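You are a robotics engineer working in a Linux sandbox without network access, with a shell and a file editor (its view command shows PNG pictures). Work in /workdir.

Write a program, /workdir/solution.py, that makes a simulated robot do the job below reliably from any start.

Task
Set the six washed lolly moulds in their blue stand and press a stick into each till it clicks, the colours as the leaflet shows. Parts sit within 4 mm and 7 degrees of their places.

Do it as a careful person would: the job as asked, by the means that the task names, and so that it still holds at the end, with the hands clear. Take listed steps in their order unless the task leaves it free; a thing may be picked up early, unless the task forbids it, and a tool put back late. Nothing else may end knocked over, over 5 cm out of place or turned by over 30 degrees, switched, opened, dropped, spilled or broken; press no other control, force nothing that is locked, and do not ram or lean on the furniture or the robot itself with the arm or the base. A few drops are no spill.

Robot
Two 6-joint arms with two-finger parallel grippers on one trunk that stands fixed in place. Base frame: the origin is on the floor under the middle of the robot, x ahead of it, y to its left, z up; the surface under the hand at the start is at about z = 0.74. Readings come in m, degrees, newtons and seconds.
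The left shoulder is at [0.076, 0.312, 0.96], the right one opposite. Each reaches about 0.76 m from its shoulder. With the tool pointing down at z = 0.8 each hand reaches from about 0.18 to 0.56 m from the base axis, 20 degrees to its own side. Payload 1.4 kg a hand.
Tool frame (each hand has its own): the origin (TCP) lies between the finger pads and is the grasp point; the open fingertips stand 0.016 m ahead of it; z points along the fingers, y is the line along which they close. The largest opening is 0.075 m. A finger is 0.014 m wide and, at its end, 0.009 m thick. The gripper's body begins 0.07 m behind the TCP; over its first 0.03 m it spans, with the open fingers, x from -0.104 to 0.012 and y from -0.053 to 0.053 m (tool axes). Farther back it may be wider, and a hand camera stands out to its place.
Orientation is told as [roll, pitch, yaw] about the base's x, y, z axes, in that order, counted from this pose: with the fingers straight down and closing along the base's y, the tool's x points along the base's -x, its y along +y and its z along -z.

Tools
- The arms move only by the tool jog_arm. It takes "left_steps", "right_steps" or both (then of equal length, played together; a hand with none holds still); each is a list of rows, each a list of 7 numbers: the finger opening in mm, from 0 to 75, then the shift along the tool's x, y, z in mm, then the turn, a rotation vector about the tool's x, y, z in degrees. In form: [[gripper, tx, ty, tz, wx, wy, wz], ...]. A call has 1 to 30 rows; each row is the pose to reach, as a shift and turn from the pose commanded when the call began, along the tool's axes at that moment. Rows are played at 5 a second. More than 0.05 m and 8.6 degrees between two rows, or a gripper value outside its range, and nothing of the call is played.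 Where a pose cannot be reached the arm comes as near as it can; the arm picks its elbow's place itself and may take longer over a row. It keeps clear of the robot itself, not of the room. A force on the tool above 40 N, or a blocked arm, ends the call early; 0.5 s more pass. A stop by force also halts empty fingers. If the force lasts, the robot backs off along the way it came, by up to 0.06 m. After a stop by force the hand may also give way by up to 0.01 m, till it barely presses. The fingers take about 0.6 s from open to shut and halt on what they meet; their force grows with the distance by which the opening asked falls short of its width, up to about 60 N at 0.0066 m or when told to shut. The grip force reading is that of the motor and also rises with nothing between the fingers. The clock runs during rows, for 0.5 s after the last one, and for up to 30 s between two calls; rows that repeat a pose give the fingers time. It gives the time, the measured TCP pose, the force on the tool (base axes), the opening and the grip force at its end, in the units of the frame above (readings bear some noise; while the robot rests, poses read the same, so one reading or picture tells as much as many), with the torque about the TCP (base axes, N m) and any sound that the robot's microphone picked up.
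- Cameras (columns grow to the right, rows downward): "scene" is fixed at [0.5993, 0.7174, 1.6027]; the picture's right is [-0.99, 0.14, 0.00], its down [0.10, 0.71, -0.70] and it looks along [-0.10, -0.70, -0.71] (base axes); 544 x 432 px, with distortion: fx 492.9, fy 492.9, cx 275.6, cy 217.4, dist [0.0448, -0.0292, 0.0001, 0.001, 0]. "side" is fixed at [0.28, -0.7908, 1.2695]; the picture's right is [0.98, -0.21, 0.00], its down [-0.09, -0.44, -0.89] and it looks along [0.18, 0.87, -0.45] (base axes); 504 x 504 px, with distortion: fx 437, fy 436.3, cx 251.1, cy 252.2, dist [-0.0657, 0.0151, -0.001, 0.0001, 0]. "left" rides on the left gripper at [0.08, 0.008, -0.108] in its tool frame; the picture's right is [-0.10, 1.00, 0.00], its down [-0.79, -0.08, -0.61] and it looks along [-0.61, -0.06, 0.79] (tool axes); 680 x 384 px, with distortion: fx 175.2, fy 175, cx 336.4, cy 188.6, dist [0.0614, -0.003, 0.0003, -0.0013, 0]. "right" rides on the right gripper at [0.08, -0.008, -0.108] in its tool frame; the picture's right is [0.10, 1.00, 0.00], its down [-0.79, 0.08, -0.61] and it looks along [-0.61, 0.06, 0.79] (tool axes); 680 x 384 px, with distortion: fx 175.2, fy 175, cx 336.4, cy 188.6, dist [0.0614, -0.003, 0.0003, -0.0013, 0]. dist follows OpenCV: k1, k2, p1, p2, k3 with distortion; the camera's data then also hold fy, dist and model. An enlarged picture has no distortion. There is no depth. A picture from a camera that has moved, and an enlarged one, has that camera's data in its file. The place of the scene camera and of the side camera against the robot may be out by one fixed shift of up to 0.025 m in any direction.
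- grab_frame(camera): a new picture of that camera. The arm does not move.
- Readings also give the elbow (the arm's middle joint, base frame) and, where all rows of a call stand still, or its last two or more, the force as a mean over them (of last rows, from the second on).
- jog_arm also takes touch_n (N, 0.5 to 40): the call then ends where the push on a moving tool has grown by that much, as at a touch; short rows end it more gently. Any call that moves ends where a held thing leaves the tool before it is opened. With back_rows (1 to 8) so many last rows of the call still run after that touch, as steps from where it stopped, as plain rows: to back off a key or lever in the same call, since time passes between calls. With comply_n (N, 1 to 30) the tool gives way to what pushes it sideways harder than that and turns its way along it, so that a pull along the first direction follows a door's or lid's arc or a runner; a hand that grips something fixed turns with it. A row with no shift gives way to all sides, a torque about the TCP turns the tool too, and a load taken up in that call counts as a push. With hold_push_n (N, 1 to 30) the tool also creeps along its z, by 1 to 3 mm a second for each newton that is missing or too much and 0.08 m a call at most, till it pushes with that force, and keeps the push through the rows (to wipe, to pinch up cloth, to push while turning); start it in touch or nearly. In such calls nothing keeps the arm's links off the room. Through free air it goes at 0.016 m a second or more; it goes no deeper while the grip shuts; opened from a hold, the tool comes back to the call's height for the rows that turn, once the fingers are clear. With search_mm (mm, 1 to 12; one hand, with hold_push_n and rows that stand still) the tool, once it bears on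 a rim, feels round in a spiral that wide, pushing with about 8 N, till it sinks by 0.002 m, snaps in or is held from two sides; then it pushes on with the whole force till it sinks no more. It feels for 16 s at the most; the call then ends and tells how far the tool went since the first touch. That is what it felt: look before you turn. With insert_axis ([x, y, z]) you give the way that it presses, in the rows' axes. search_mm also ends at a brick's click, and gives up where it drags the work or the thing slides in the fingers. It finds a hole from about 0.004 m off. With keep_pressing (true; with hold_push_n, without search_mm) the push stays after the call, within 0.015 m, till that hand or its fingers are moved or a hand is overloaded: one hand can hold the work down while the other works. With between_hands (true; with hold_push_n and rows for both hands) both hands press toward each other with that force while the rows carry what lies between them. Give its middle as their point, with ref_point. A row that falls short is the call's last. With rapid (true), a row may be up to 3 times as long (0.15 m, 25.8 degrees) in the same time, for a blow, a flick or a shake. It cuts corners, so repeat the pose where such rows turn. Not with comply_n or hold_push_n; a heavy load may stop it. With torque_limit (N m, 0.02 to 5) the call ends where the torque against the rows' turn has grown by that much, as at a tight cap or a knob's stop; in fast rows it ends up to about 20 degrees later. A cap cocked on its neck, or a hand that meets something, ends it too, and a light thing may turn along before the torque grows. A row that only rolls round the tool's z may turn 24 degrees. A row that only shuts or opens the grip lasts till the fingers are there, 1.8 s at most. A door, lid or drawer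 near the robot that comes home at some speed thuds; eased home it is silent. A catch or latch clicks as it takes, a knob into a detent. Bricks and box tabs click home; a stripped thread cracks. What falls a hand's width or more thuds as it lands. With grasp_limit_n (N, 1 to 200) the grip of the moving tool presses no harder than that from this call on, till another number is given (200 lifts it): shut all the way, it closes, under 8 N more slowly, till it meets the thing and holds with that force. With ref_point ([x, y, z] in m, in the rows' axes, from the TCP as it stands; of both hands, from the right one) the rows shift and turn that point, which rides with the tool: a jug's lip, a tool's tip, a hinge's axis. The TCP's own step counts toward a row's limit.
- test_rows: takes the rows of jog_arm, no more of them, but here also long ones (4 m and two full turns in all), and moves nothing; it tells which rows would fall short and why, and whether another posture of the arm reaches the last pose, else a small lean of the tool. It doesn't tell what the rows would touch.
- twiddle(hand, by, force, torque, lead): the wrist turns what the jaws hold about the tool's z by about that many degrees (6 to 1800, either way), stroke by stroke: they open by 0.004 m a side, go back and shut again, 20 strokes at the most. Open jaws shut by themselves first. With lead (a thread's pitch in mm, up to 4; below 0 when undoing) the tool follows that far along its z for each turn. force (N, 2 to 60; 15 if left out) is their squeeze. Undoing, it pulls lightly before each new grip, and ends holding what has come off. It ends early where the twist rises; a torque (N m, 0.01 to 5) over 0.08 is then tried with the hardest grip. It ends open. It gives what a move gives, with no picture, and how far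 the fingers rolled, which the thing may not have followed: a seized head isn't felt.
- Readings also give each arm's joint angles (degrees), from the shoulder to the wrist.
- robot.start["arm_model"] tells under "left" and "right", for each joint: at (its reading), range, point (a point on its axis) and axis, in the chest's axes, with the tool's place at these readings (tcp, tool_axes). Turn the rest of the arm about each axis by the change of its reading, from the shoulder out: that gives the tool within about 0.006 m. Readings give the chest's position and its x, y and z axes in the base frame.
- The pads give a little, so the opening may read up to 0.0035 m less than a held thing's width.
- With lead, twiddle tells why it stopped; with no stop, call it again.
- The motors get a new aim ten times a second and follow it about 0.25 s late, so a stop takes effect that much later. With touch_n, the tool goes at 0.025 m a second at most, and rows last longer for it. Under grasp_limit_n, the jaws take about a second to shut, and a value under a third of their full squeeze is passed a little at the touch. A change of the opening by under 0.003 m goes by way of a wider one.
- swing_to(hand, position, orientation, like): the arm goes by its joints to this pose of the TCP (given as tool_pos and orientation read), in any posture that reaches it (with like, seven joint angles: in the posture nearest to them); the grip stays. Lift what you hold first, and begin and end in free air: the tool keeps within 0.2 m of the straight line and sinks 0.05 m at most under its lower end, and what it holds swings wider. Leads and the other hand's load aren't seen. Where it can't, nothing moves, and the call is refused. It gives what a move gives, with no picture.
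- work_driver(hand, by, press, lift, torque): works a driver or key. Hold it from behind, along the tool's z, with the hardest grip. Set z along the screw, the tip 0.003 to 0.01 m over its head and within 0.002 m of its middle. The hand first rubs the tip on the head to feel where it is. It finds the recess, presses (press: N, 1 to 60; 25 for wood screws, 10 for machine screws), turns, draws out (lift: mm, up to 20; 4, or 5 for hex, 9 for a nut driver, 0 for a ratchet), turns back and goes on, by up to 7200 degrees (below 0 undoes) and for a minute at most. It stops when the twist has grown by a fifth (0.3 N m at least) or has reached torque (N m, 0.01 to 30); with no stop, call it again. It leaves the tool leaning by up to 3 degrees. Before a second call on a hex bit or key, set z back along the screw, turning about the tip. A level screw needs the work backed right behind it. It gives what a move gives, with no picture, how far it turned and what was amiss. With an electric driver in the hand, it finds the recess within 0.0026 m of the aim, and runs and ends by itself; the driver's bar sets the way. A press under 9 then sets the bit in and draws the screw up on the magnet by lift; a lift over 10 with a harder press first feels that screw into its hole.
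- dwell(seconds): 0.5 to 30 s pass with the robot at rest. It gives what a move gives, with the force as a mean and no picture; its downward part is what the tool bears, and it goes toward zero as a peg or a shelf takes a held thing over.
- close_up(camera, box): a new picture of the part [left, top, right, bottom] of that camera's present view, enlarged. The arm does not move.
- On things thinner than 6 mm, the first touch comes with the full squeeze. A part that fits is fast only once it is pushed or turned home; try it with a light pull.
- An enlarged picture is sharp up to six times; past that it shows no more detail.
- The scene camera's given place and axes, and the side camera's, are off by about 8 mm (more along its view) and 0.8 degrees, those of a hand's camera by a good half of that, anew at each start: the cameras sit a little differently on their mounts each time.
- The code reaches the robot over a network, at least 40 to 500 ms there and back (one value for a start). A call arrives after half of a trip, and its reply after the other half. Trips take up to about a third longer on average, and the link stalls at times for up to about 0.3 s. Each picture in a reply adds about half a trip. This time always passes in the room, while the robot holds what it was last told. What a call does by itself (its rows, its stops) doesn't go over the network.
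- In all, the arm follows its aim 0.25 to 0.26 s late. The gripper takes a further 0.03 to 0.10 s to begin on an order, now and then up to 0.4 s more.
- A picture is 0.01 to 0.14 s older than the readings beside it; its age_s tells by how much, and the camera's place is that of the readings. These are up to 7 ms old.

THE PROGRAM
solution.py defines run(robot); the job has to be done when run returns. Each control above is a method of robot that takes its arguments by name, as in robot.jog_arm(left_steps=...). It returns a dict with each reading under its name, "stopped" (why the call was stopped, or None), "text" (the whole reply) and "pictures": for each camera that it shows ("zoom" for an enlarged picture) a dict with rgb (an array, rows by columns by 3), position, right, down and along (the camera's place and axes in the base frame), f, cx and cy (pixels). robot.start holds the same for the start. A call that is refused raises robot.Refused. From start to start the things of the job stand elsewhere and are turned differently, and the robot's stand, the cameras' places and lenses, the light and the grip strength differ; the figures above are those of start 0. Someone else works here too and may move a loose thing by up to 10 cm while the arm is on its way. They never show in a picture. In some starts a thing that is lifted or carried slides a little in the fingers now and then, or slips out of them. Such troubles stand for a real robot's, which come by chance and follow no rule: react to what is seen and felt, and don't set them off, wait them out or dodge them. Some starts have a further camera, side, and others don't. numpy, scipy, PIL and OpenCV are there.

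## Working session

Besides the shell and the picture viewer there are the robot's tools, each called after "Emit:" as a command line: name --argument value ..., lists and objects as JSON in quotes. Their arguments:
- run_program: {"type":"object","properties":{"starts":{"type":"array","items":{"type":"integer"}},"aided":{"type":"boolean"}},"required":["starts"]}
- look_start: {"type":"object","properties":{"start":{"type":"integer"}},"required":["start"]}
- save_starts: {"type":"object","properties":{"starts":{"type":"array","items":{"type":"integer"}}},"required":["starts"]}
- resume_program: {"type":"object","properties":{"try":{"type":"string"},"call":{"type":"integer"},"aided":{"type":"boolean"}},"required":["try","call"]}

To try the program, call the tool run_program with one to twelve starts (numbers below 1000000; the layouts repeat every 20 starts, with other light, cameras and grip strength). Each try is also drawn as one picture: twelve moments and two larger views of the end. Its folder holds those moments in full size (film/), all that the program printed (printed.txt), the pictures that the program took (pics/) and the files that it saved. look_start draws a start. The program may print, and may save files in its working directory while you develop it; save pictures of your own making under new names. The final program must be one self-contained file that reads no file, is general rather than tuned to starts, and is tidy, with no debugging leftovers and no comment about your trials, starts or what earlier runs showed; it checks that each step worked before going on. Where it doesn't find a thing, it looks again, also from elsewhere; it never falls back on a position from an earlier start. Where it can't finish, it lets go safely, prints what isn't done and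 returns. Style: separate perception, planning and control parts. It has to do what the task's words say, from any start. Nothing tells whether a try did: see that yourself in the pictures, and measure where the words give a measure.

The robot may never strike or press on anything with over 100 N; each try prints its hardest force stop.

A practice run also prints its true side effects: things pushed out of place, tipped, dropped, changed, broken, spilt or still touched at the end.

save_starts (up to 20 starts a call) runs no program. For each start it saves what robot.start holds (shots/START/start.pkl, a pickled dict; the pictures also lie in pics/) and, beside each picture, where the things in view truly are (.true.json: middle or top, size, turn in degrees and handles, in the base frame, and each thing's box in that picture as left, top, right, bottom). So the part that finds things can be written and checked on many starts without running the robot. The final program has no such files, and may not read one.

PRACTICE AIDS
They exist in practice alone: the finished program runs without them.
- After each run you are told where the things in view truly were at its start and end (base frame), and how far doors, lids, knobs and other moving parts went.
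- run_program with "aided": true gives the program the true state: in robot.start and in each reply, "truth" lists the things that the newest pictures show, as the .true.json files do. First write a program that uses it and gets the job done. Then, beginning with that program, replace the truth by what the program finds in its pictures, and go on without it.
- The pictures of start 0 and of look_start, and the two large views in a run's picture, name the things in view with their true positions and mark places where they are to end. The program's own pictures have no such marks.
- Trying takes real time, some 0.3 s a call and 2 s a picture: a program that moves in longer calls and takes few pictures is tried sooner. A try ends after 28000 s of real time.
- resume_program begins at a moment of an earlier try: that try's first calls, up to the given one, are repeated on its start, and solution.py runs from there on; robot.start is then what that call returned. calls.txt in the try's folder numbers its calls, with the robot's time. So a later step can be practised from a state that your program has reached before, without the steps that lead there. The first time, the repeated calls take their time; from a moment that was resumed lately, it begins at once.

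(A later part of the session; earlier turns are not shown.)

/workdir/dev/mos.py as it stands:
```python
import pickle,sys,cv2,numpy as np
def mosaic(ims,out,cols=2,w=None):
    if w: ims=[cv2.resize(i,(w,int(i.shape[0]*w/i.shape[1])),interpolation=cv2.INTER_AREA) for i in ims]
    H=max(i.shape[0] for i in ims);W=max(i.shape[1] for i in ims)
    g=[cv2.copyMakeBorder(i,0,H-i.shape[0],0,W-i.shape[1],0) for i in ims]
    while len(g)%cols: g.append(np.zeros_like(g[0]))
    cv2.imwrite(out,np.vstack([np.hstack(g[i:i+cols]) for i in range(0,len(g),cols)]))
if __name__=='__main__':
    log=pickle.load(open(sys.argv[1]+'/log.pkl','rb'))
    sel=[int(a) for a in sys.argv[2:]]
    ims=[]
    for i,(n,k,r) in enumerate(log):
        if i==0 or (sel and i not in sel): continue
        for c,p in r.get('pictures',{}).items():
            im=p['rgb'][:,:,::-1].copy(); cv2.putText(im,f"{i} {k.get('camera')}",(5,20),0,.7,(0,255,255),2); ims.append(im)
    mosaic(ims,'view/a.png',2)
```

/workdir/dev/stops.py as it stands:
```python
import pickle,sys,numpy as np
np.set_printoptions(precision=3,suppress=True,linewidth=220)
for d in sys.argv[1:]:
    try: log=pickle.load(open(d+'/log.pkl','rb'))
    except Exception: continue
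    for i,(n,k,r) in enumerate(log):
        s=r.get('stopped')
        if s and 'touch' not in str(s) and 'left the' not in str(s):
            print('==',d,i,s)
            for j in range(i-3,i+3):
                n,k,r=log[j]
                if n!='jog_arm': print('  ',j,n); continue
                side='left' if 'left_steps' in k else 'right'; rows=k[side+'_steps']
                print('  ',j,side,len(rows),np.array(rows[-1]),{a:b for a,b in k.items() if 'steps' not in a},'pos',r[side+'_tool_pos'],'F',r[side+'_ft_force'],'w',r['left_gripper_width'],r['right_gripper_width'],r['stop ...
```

View /workdir/runs/026_start164/film.png

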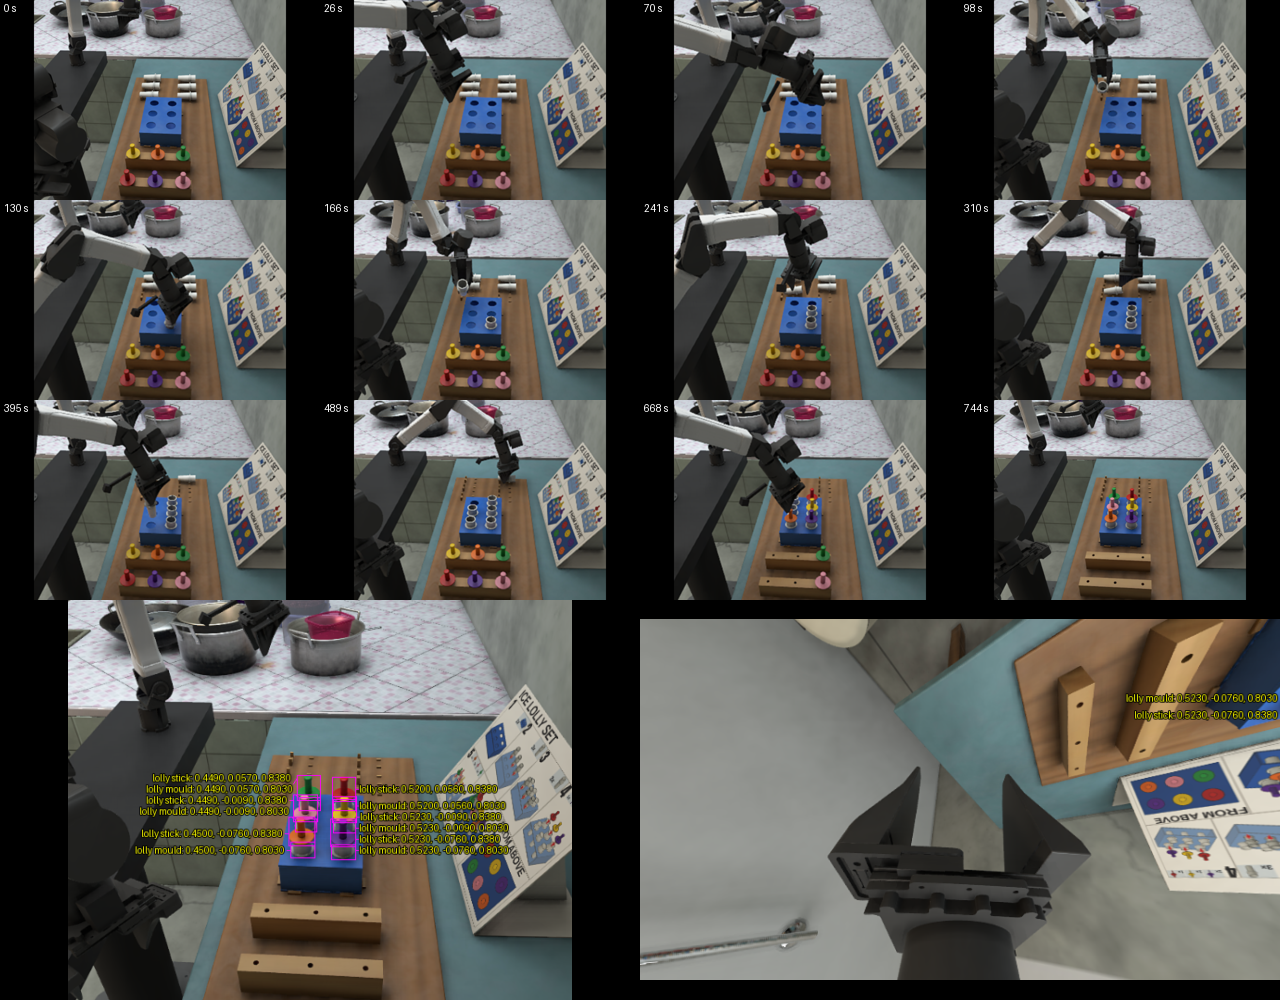

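```bash
cd /workdir; python3 dev/ends.py runs/026_*; python3 dev/stops.py runs/026_* | grep "^==" | cut -c1-170; cat src/2_perception.py
```

```text
nan
nan
# ======================================================================================
# Perception
# ======================================================================================

# Hue and its tolerance in degrees, then the ramps over saturation and brightness.
COLOURS = {
    "red": (359, 12, (0.55, 0.68), (0.15, 0.25)),
    "orange": (22, 13, (0.66, 0.76), (0.40, 0.55)),
    "yellow": (50, 12, (0.55, 0.68), (0.30, 0.45)),
    "green": (137, 32, (0.35, 0.50), (0.12, 0.20)),
    "purple": (275, 28, (0.35, 0.50), (0.12, 0.20)),
    "pink": (344, 20, (0.18, 0.26), (0.40, 0.55)),
    "blue": (220, 20, (0.35, 0.50), (0.08, 0.15)),
}
STICK_COLOURS = ("red", "orange", "yellow", "green", "purple", "pink")


def ramp(x, low, high):
    return np.clip((x - low) / (high - low), 0, 1)


def sample(image, uv):
    if not uv.size:
        return np.zeros(uv.shape[:-1] + image.shape[2:], image.dtype)
    flat = uv.reshape(-1, uv.shape[-2], 2).astype(np.float32)
    values = cv2.remap(image, flat[..., 0], flat[..., 1], cv2.INTER_LINEAR, borderMode=cv2.BORDER_REPLICATE)
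    return values.reshape(uv.shape[:-1] + image.shape[2:])


def white_balance(rgb):
    """Channel gains that make the brightest nearly grey things in a picture neutral."""
    pixels = rgb.reshape(-1, 3).astype(np.float32)
    low, high = pixels.min(1), pixels.max(1)
    grey = pixels[(low > 0.72 * high) & (high < 248) & (low > 100)]
    if len(grey) < 100:
        return np.ones(3, np.float32)
    white = np.median(grey[grey.min(1) >= np.percentile(grey.min(1), 80)], 0)
    return (white.mean() / white).astype(np.float32)


class View:
    """An undistorted picture with the pose of its camera; what the own hand covers counts as unseen."""

    def __init__(self, picture, camera, gains, own_hand=()):
        self.camera, self.focal = camera, picture["f"]
        self.centre = np.array([picture["cx"], picture["cy"]])
        self.image = cv2.GaussianBlur(picture["rgb"].astype(np.float32), (0, 0), 0.8)
        balanced = np.where(self.image.min(2, keepdims=True) > 245, self.image, self.image * gains)
        self.hue, self.saturation, self.value = cv2.split(cv2.cvtColor(balanced / 255, cv2.COLOR_RGB2HSV))
        self.paleness = np.minimum(balanced.min(2) / 255, 1) * ramp(self.saturation, 0.75, 0.25)
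        self.maps = {}
        self.open = np.zeros(self.image.shape[:2], np.float32)
        self.open[4:-4, 4:-4] = 1
        for corners in own_hand:
            shadow = cv2.convexHull(self.project(corners).round().astype(np.int32))
            cv2.fillConvexPoly(self.open, shadow, 0)
            cv2.polylines(self.open, [shadow], True, 0, 5)

    @property
    def eye(self):
        return self.camera[:3, 3]

    def local(self, points):
        return (points - self.eye) @ self.camera[:3, :3]

    def project(self, points):
        local = self.local(points)
        return self.centre + self.focal * local[..., :2] / np.maximum(local[..., 2:], 1e-3)

    def ray(self, pixel):
        return self.camera[:3, :3] @ np.r_[(pixel - self.centre) / self.focal, 1]

    def at_height(self, pixel, height):
        """Where a pixel's ray meets a level plane; None where it does not."""
        ray = self.ray(pixel)
        return self.eye + ray * (height - self.eye[2]) / ray[2] if ray[2] < -0.1 and height < self.eye[2] else None

    def pixels_per_metre(self, point):
        return self.focal / max(self.local(point)[2], 0.03)

    def likeness(self, colour, slack=1.0):
        """For each pixel, from 0 to 1, how much it looks like the colour; more slack lets more pass."""
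        if (colour, slack) not in self.maps:
            if colour == "white":
                like = ramp(self.saturation, 0.26, 0.16) * ramp(self.value, 0.25, 0.55)
            elif colour == "black":
                like = ramp(self.value, 0.42, 0.30)
            else:
                hue, tolerance, saturation, value = COLOURS[colour]
                off = np.abs((self.hue - hue + 180) % 360 - 180) / slack
                like = ramp(off, tolerance, 0.7 * tolerance) * ramp(self.saturation * slack, *saturation)
                like *= ramp(self.value * slack ** 2, *value)
                if colour == "pink":
                    like *= ramp(self.saturation / slack, 0.66, 0.56)
            self.maps[colour, slack] = like.astype(np.float32)
        return self.maps[colour, slack]

    def contrast(self, colour):
        """As likeness(), but a part still stands out where it is shaded or tinted by its neighbours."""
        if colour in STICK_COLOURS:
            return (self.likeness(colour) + self.likeness(colour, 1.3) + self.likeness(colour, 1.8)) / 3
        return self.paleness if colour == "white" else self.likeness(colour)


@dataclass
class Fit:
    """A pose found in a picture. Support is the share of the visible outline that was found there."""
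    pose: np.ndarray
    covariance: np.ndarray
    support: float
    seen: float

    def good(self, support=0.6, seen=0.3):
        return self.support >= support and self.seen >= seen


def spread(shift, tilt, height=None, spin=None):
    """A pose's covariance from standard deviations: shifts in millimetres, turns in degrees."""
    shifts, turns = np.array([shift, shift, height or shift]), np.array([tilt, tilt, spin or tilt])
    return np.diag(np.r_[MM * shifts, DEG * turns]) ** 2


def grip_spread(tool):
    """How a part may sit otherwise than thought between flat fingers."""
    axes = np.kron(np.eye(2), tool[:3, :3])
    return axes @ np.diag(np.r_[MM * np.array([5, 1.5, 5]), DEG * np.array([2, 6, 2])]) ** 2 @ axes.T


def in_sight(view, points, screens):
    """Which points are in the picture and not behind one of the screens."""
    visible = (view.local(points)[:, 2] > 0.02) & (sample(view.open, view.project(points)) > 0.5)
    nearer = points + 1.5 * MM * unit(view.eye - points)
    for body in screens:
        to_body = inverse(body.pose)
        visible &= ~body.shape.blocks(place(to_body, view.eye), place(to_body, nearer), margin=0.5 * MM)
    return visible


def trace(view, shape, T, screens):
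    """The visible outline of a shape: points, edge normals, and the share of the whole that it is."""
    spacing = np.clip(5 / view.pixels_per_metre(T[:3, 3]), 1.5 * MM, 4 * MM)
    points, normals = shape.outline(place(inverse(T), view.eye), spacing)
    points, normals = place(T, points), normals @ T[:3, :3].T
    visible = in_sight(view, points, screens)
    return points[visible], normals[visible], visible.sum() / max(len(visible), 1)


def find_edges(view, colour, pixels, directions, reach):
    """For each outline pixel, the offset along its direction to the best edge, and whether there is one."""
    offsets = np.arange(-reach - 2.5, reach + 2.51, 0.5)
    lines = pixels[:, None] + offsets[:, None] * directions[:, None]
    shades, like = sample(view.image, lines), sample(view.contrast(colour), lines)
    slope = np.linalg.norm(shades[:, 2:] - shades[:, :-2], axis=2)
    before, here, after = slope[:, 3:-5], slope[:, 4:-4], slope[:, 5:-3]
    inner, outer, offsets = like[:, 1:-9], like[:, 9:-1], offsets[5:-5]
    gate = ramp(inner, 0.04, 0.3) * (0.25 + np.clip((inner - outer) / (inner + outer + 0.1), -0.15, 1))
    if colour == "blue":
        value = sample(view.value, lines)
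        gate *= (value[:, 1:-9] / np.maximum(value[:, :-9].max(1, keepdims=True), 0.05)) ** 2
    is_edge = (here >= before) & (here >= after) & (here > 2.5)
    score = is_edge * np.sqrt(here) * gate * np.exp(-(offsets / (1.2 * reach)) ** 2)
    best = np.arange(len(pixels)), score.argmax(1)
    bend = np.minimum(before[best] - 2 * here[best] + after[best], -1e-6)
    return offsets[best[1]] + 0.25 * (before[best] - after[best]) / bend, score[best] > 0


def refine(view, shape, colour, guess, doubt, screens=(), reach=3 * MM, expected=None):
    """Move a shape from the guess until its outline lies on the picture's edges."""
    T, expected = guess, guess if expected is None else expected
    prior = np.linalg.inv(doubt)
    widest = max(3.0, reach * view.pixels_per_metre(guess[:3, 3]))
    for search in np.round(np.r_[widest, np.geomspace(widest, 2, 6), 2] * 2) / 2:
        points, normals, seen = trace(view, shape, T, screens)
        if len(points) < 12:
            return Fit(T, doubt, 0.0, seen)
        across = (normals @ view.camera[:3, :3])[:, :2]
        length = np.maximum(np.linalg.norm(across, axis=1, keepdims=True), 0.1)
        offsets, found = find_edges(view, colour, view.project(points), across / length, search)
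        pull = normals * view.focal / (view.local(points)[:, 2:] * length)
        J = np.hstack([pull, np.cross(points - T[:3, 3], pull)])
        step, scale = np.zeros(6), max(0.6, search / 4)
        for _ in range(4):
            weight = found / (scale ** 2 + (offsets - J @ step) ** 2) / 2
            information = J.T @ (J * weight[:, None]) + prior
            step = np.linalg.solve(information, J.T @ (weight * offsets) + prior @ gap(T, expected))
        T = twisted(T, step)
    support = np.mean(found & (np.abs(offsets - J @ step) < max(1.0, 0.4 * MM * view.pixels_per_metre(T[:3, 3]))))
    return Fit(T, np.linalg.inv(information), support, seen)


def slide(view, shape, colour, guess, shifts, step, screens=()):
    """The shift of the guess that puts the most colour just inside its outline and the least outside."""
    points, normals, seen = trace(view, shape, guess, screens)
    if len(points) < 12:
        return 0.0, guess
    every = max(1, len(points) // 120)
    points, across = points[::every], unit((normals[::every] @ view.camera[:3, :3])[:, :2])
    depth = max(1.5, 0.7 * step * view.pixels_per_metre(guess[:3, 3]))
    pixels = view.project(points + shifts[:, None])
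    like = view.contrast(colour)
    score = sum(sample(like, pixels - k * depth * across) - sample(like, pixels + k * depth * across) for k in (0.5, 1))
    score = np.mean(score * sample(view.open, pixels), 1) / 2 * min(1, seen / 0.4)
    return score.max(), shifted(guess, shifts[score.argmax()])


def locate(view, shape, colour, guess, doubt, screens=(), span=9 * MM):
    """Find a shape that is within some distance of the guess."""
    step = max(span / 5, 1.5 * MM)
    shifts = grid(steps(span, step), steps(span, step), steps(span, 3 * step)) @ view.camera[:3, :3].T
    starts = [guess, slide(view, shape, colour, guess, shifts, step, screens)[1]]
    fits = [refine(view, shape, colour, start, doubt, screens, expected=guess) for start in starts]
    return max(fits, key=lambda fit: fit.support * min(fit.seen, 0.5))


def locate_part(view, part, screens):
    """Find a part that rests near where it was thought to be."""
    doubt = spread(4, 0.5) if part.racked else spread(2, 1.5, 3) if part.done else spread(4, 3)
    return locate(view, part.seen_shape, part.colour, part.pose, doubt, screens, 12 * MM)


def locate_held(view, part, tool, screens):
    """Find a part between the fingers, where it may have slid or swung."""
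    best = None
    for swing in (0, 12, -12, 25, -25, 40, -40):
        guess = tool @ pose(turn([0, swing * DEG, 0])) @ inverse(tool) @ part.pose
        fit = locate(view, part.shape, part.colour, guess, grip_spread(tool), screens, 15 * MM)
        best = fit if best is None or fit.support > best.support + 0.05 else best
        if best.good(0.75):
            break
    return best


def blobs(mask, smallest):
    """The outer contours of a mask's patches, the largest first."""
    contours = cv2.findContours(mask.astype(np.uint8), cv2.RETR_EXTERNAL, cv2.CHAIN_APPROX_NONE)[0]
    return sorted((c for c in contours if cv2.contourArea(c) >= smallest), key=cv2.contourArea, reverse=True)


def middle(contour):
    m = cv2.moments(contour)
    return np.array([m["m10"], m["m01"]]) / m["m00"]


def find_stand(view, open_holes=HOLES):
    """The stand, anywhere in the picture, with its x axis pointing away from the robot; else None."""
    top, whole, fits = SURFACE_HEIGHT + 5 * MM + STAND_HEIGHT, StandOutline(open_holes, walls=True), []
    shifts = grid(steps(48 * MM, 6 * MM), steps(48 * MM, 6 * MM), steps(24 * MM, 12 * MM))
    for contour in blobs(view.likeness("blue") > 0.5, 600)[:2]:
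        spot = view.at_height(middle(cv2.convexHull(contour)), top - STAND_HEIGHT / 2)
        if spot is None:
            continue
        guesses = [pose(swung(heading, 0), np.r_[spot[:2], top]) for heading in range(-90, 90, 6)]
        ranked = sorted((slide(view, whole, "blue", g, shifts, 8 * MM) for g in guesses), key=lambda s: -s[0])
        for _, guess in ranked[:3]:
            rough = refine(view, whole, "blue", guess, spread(20, 4), reach=12 * MM)
            rough = refine(view, whole, "blue", rough.pose, spread(20, 4), reach=4 * MM)
            fits.append(refine(view, StandOutline(open_holes), "blue", rough.pose, spread(20, 4)))
    fits = [fit for fit in fits if fit.good(0.6, 0.5)]
    if not fits:
        return None
    best = max(fits, key=lambda fit: fit.support)
    if best.pose[0, 0] < 0:
        best.pose = best.pose @ pose(swung(180, 0))
    return best


def locate_stand(view, guess, doubt, open_holes=HOLES, screens=(), span=9 * MM):
    """Find the stand near a guess, by its silhouette first and then by the rims of its top."""
    rough = locate(view, StandOutline(open_holes, walls=True), "blue", guess, doubt, screens, span)
    fits = [refine(view, StandOutline(open_holes), "blue", start, doubt, screens, expected=guess)
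            for start in (guess, rough.pose)]
    return max(fits, key=lambda fit: fit.support)


def blue_fields(view):
    """The outlines of the largest blue patches."""
    return [cv2.convexHull(contour) for contour in blobs(view.likeness("blue") > 0.5, 200)[:6]]


def coloured_discs(view, field):
    """The middles of the discs on a blue field, in the order of STICK_COLOURS; None unless each colour has one."""
    inside = cv2.erode(cv2.fillConvexPoly(np.zeros(view.hue.shape, np.uint8), field, 1), np.ones((5, 5), np.uint8))
    discs = blobs(inside * (view.likeness("blue") < 0.5), cv2.contourArea(field) / 50)
    if len(discs) != len(STICK_COLOURS):
        return None
    centres = np.array([middle(disc) for disc in discs])
    chroma = view.saturation * np.exp(1j * DEG * view.hue)
    rings = [((centre + disc[:, 0]) / 2).round().astype(int) for centre, disc in zip(centres, discs)]
    seen = np.array([chroma[ring[:, 1], ring[:, 0]].mean() for ring in rings])
    wished = np.array([COLOURS[colour][2][1] * np.exp(1j * DEG * COLOURS[colour][0]) for colour in STICK_COLOURS])
    order = linear_sum_assignment(np.abs(wished[:, None] - seen) ** 2)[1]
    return centres[order] if np.abs(np.angle(seen[order] / wished)).max() < 35 * DEG else None


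def reading_order(view, centres):
    """The order of six points that form two rows: the upper row first, each from the left. Else None."""
    cells = grid((0, 1), (0, 1, 2))
    upward = unit(view.project(view.eye + view.ray(centres.mean(0)) + 0.01 * UP) - centres.mean(0))
    for row in map(list, combinations(range(6), 3)):
        other = [i for i in range(6) if i not in row]
        rise = centres[row].mean(0) - centres[other].mean(0)
        rightward = centres @ (-rise[1], rise[0])
        order = sorted(row, key=rightward.__getitem__) + sorted(other, key=rightward.__getitem__)
        warp = cv2.findHomography(centres[order], cells)[0] if unit(rise) @ upward > 0.3 else None
        if warp is not None and np.abs(cv2.perspectiveTransform(centres[None, order], warp)[0] - cells).max() < 0.06:
            return order
    return None


def read_plan(view):
    """The colours in the leaflet's view from above, back row first and each row from the left; else None."""
    for field in blue_fields(view):
        centres = coloured_discs(view, field)
        order = None if centres is None else reading_order(view, centres)
        if order:
            return tuple(STICK_COLOURS[i] for i in order)
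    return None


def rest_height(kind, tilt):
    """How high a part's origin is over the surface on which it rests with its axis tilted so."""
    heights, radii = kind.shape.profile.T
    return np.max(radii * np.sin(tilt * DEG) - heights * np.cos(tilt * DEG))


def filled(view, shape, colour, T, screens):
    """The share of a part's inside that has its colour, leaving out what is hidden."""
    heights = np.linspace(shape.low + 4 * MM, shape.high - 4 * MM, 16)
    core = place(T, heights[:, None] * UP)
    across = unit(np.cross(T[:3, 2], core - view.eye)) * shape.radius(heights)[:, None]
    points = np.vstack([core + k * across for k in (-0.5, 0, 0.5)])
    points = points[in_sight(view, points, screens)]
    return np.mean(sample(view.likeness(colour, 1.8), view.project(points)) > 0.3) if len(points) else 0.0


def resting_poses(kind, floor):
    """The ways in which a part may lie or stand by itself on a floor: height, heading and tilt."""
    return [(floor + rest_height(kind, tilt), heading, tilt)
            for tilt in kind.rest_tilts for heading in headings(tilt)]


def fallen_poses(kind, floor):
    """As resting_poses(), but at any tilt, and also on top of the other things."""
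    return [(floor + level * MM + rest_height(kind, tilt), heading, tilt)
            for level in (0, 30, 60, 90) for tilt in range(10, 180, 20) for heading in headings(tilt)]


def headings(tilt):
    return np.linspace(0, 360, max(1, round(24 * np.sin(tilt * DEG))), endpoint=False)


def explain(view, kind, colour, pixel, poses, height_doubt, screens):
    """The part, in one of the poses, that best fits the patch of colour round a pixel; None if none fits."""
    shifts = grid(steps(36 * MM, 4 * MM), steps(36 * MM, 4 * MM), (0,))
    trials, fits = [], []
    for height, heading, tilt in poses:
        spot = view.at_height(pixel, height)
        if spot is not None:
            part = Part(kind, colour, pose(swung(heading, tilt), spot), racked=kind is STICK and tilt == 0)
            score, part.pose = slide(view, part.seen_shape, colour, part.pose, shifts, 4 * MM, screens)
            trials.append((score, part))
    for score, part in sorted(trials, key=lambda trial: -trial[0])[:4 + len(trials) // 50]:
        if score < 0.2:
            break
        doubt, shape = spread(10, 1 if part.racked else 8, height_doubt), part.seen_shape
        fit = refine(view, shape, colour, part.pose, doubt, screens, 5 * MM)
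        fit = refine(view, shape, colour, fit.pose, doubt, screens, expected=part.pose)
        part.pose = squared(fit.pose)
        if fit.good(0.8, 0.55) and filled(view, shape, colour, fit.pose, screens) > 0.8:
            fits.append((2 * fit.support + score, part))
    return max(fits, key=lambda fit: fit[0])[1] if fits else None


def find_parts(view, kind, colour, floor, screens, in_area, count, fallen=False):
    """Up to count parts of a colour within an area, other than the screens. Fallen ones may rest anyhow."""
    found, screens = [], list(screens)
    mask = ((view.likeness(colour) > 0.5) & (view.open > 0)).astype(np.uint8)
    mask = cv2.morphologyEx(mask, cv2.MORPH_CLOSE, np.ones((3, 3), np.uint8))
    depth, patches = cv2.distanceTransform(mask, cv2.DIST_L2, 3), cv2.connectedComponents(mask)[1]
    hard_tries = 3 * fallen
    for _ in range(200):
        known = [body for body in screens if isinstance(body, Part) and body.colour == colour]
        for part in known:
            if view.local(part.pose[:3, 3])[2] > 0.08:
                shadow = view.project(place(part.pose, part.seen_shape.skin))
                cv2.fillConvexPoly(depth, cv2.convexHull(shadow.astype(np.int32)), 0)
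        _, thickness, _, seed = cv2.minMaxLoc(depth)
        if thickness < 2 or len(found) >= count:
            break
        near = cv2.circle(np.zeros_like(mask), seed, int(2 * thickness) + 2, 1, -1)
        depth[(near > 0) & (patches == patches[seed[::-1]])] = 0
        spot = view.at_height(np.array(seed), floor + 40 * MM)
        if spot is None or not in_area(spot) or not 5 * MM < thickness / view.pixels_per_metre(spot) < 35 * MM:
            continue
        part = explain(view, kind, colour, np.array(seed), resting_poses(kind, floor), 4, screens)
        if part is None and hard_tries:
            hard_tries -= 1
            part = explain(view, kind, colour, np.array(seed), fallen_poses(kind, floor), 12, screens)
        if part and all(np.linalg.norm(other.pose[:3, 3] - part.pose[:3, 3]) > 25 * MM for other in known):
            found.append(part)
            screens.append(part)
    return found/workdir/dev/ends.py:22: RuntimeWarning: Mean of empty slice.
  A=np.array(allo); print(A.mean(0)); print(A.std(0)); r=np.linalg.norm(A,axis=2).ravel(); print(np.unique(r.round(1),return_counts=True))
numpy/_core/_methods.py:144: RuntimeWarning: invalid value encountered in scalar divide
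  ret = ret.dtype.type(ret / rcount)
numpy/_core/_methods.py:222: RuntimeWarning: Degrees of freedom <= 0 for slice
  ret = _var(a, axis=axis, dtype=dtype, out=out, ddof=ddof,
numpy/_core/_methods.py:180: RuntimeWarning: invalid value encountered in divide
  arrmean = um.true_divide(arrmean, div, out=arrmean,
numpy/_core/_methods.py:214: RuntimeWarning: invalid value encountered in scalar divide
  ret = ret.dtype.type(ret / rcount)
Traceback (most recent call last):
  File "/workdir/dev/ends.py", line 22, in <module>
    A=np.array(allo); print(A.mean(0)); print(A.std(0)); r=np.linalg.norm(A,axis=2).ravel(); print(np.unique(r.round(1),return_counts=True))
                                                           ~~~~~~~~~~~~~~^^^^^^^^^^
numpy.exceptions.AxisError: axis 2 is out of bounds for array of dimension 1
```

```bash
cd /workdir; grep -n "left the tool" runs/026_start164/calls.txt | cut -c1-200; sed -n 140,200p runs/026_start164/calls.txt | cut -c1-170; cat dev/pv.py | head -30; grep -l "left the tool" runs/0{15,18,19,23,25,26}_*/printed.txt | while read f; do echo $f; grep -v "All six" $f | cut -c1-110 | head -5; done
```

```text
140 273.7 s jog_arm
141 273.8 s close_up
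142 276.4 s jog_arm
143 277.2 s jog_arm
144 278.8 s jog_arm
145 279.6 s jog_arm
146 280.4 s jog_arm
147 281.7 s jog_arm
148 282.7 s jog_arm
149 283.9 s jog_arm
150 285.1 s jog_arm
151 288.3 s jog_arm
152 292.9 s jog_arm
153 293.0 s close_up
154 297.9 s jog_arm
155 302.1 s jog_arm
156 303.1 s jog_arm
157 303.2 s close_up
158 309.7 s jog_arm
159 309.8 s close_up
160 312.5 s jog_arm
161 313.3 s jog_arm
162 314.1 s jog_arm
163 314.9 s jog_arm
164 317.8 s jog_arm
165 319.1 s jog_arm
166 320.4 s jog_arm
167 321.7 s jog_arm
168 322.9 s jog_arm
169 329.1 s jog_arm
170 329.2 s close_up
171 330.9 s jog_arm
172 334.8 s jog_arm
173 335.6 s jog_arm
174 336.7 s jog_arm
175 337.7 s jog_arm
176 338.9 s jog_arm
177 339.0 s close_up
178 344.8 s jog_arm
179 345.8 s jog_arm
180 345.9 s close_up
181 349.5 s jog_arm
182 349.6 s close_up
183 350.6 s jog_arm
184 353.0 s jog_arm
185 353.8 s jog_arm
186 354.6 s jog_arm
187 355.4 s jog_arm
188 357.2 s jog_arm
189 358.6 s jog_arm
190 359.4 s jog_arm
191 360.2 s jog_arm
192 361.4 s jog_arm
193 367.8 s jog_arm
194 373.2 s jog_arm
195 373.3 s close_up
196 374.6 s jog_arm
197 377.0 s jog_arm
198 379.0 s jog_arm
199 380.4 s jog_arm
200 381.7 s jog_arm
"""pv.py RUN call... : raw pictures of a plain run by call number"""
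import sys,glob,cv2
sys.path.insert(0,'/workdir/dev')
from mos import mosaic
run=sys.argv[1]
calls=[int(l.split()[0]) for l in open(run+'/calls.txt') if 'close_up' in l]
pics=sorted(glob.glob(run+'/pics/*_zoom.png'),key=lambda f:int(f.split('/')[-1].split('_')[0]))
assert len(calls)==len(pics),(len(calls),len(pics))
m=dict(zip(calls,pics)); lo,hi=int(sys.argv[2]),int(sys.argv[3]); ims=[]
for c in calls:
    if lo<=c<=hi:
        im=cv2.imread(m[c]); cv2.putText(im,str(c),(5,25),0,.9,(0,255,0),2); ims.append(im)
mosaic(ims,'view/a.png',3,520)
runs/015_start107/printed.txt
front middle mould: the left arm was stopped: stopped in row 9 (left hand): the held thing left the tool; the 
runs/023_start154/printed.txt
back right mould: the left arm was stopped: stopped in row 8 (left hand): the held thing left the tool; the co
back middle mould: the white mould has slid in the fingers
runs/023_start159/printed.txt
back left mould: the left arm was stopped: stopped in row 8 (left hand): the held thing left the tool; the com
back left mould: the left arm was stopped: stopped in row 3 (left hand): the force on the tool changed by as m
back left mould: the left arm was stopped: stopped in row 3 (left hand): the force on the tool changed by as m
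back left mould: the fingers did not close on the white mould
runs/023_start161/printed.txt
front left mould: the left arm was stopped: stopped in row 3 (left hand): the held thing left the tool; the co
front left stick: the green stick has slid in the fingers
runs/023_start163/printed.txt
front middle mould: the left arm was stopped: stopped in row 7 (left hand): the held thing left the tool; the 
front middle mould: the left arm was stopped: stopped in row 3 (left hand): the force on the tool changed by a
front middle mould: the left arm was stopped: stopped in row 3 (left hand): the force on the tool changed by a
front middle mould: the white mould is not seated
front middle mould: the white mould is not seated
runs/025_start161/printed.txt
[246] front left mould: the left arm was stopped: stopped in row 13 (left hand): the held thing left the tool;
runs/026_start164/printed.txt
back left mould: the left arm was stopped: stopped in row 10 (left hand): the held thing left the tool; the co
back left mould: the fingers did not close on the white mould
```

```bash
cd /workdir; python3 dev/pv.py runs/026_start164 112 185
```

```text
(no output)
```

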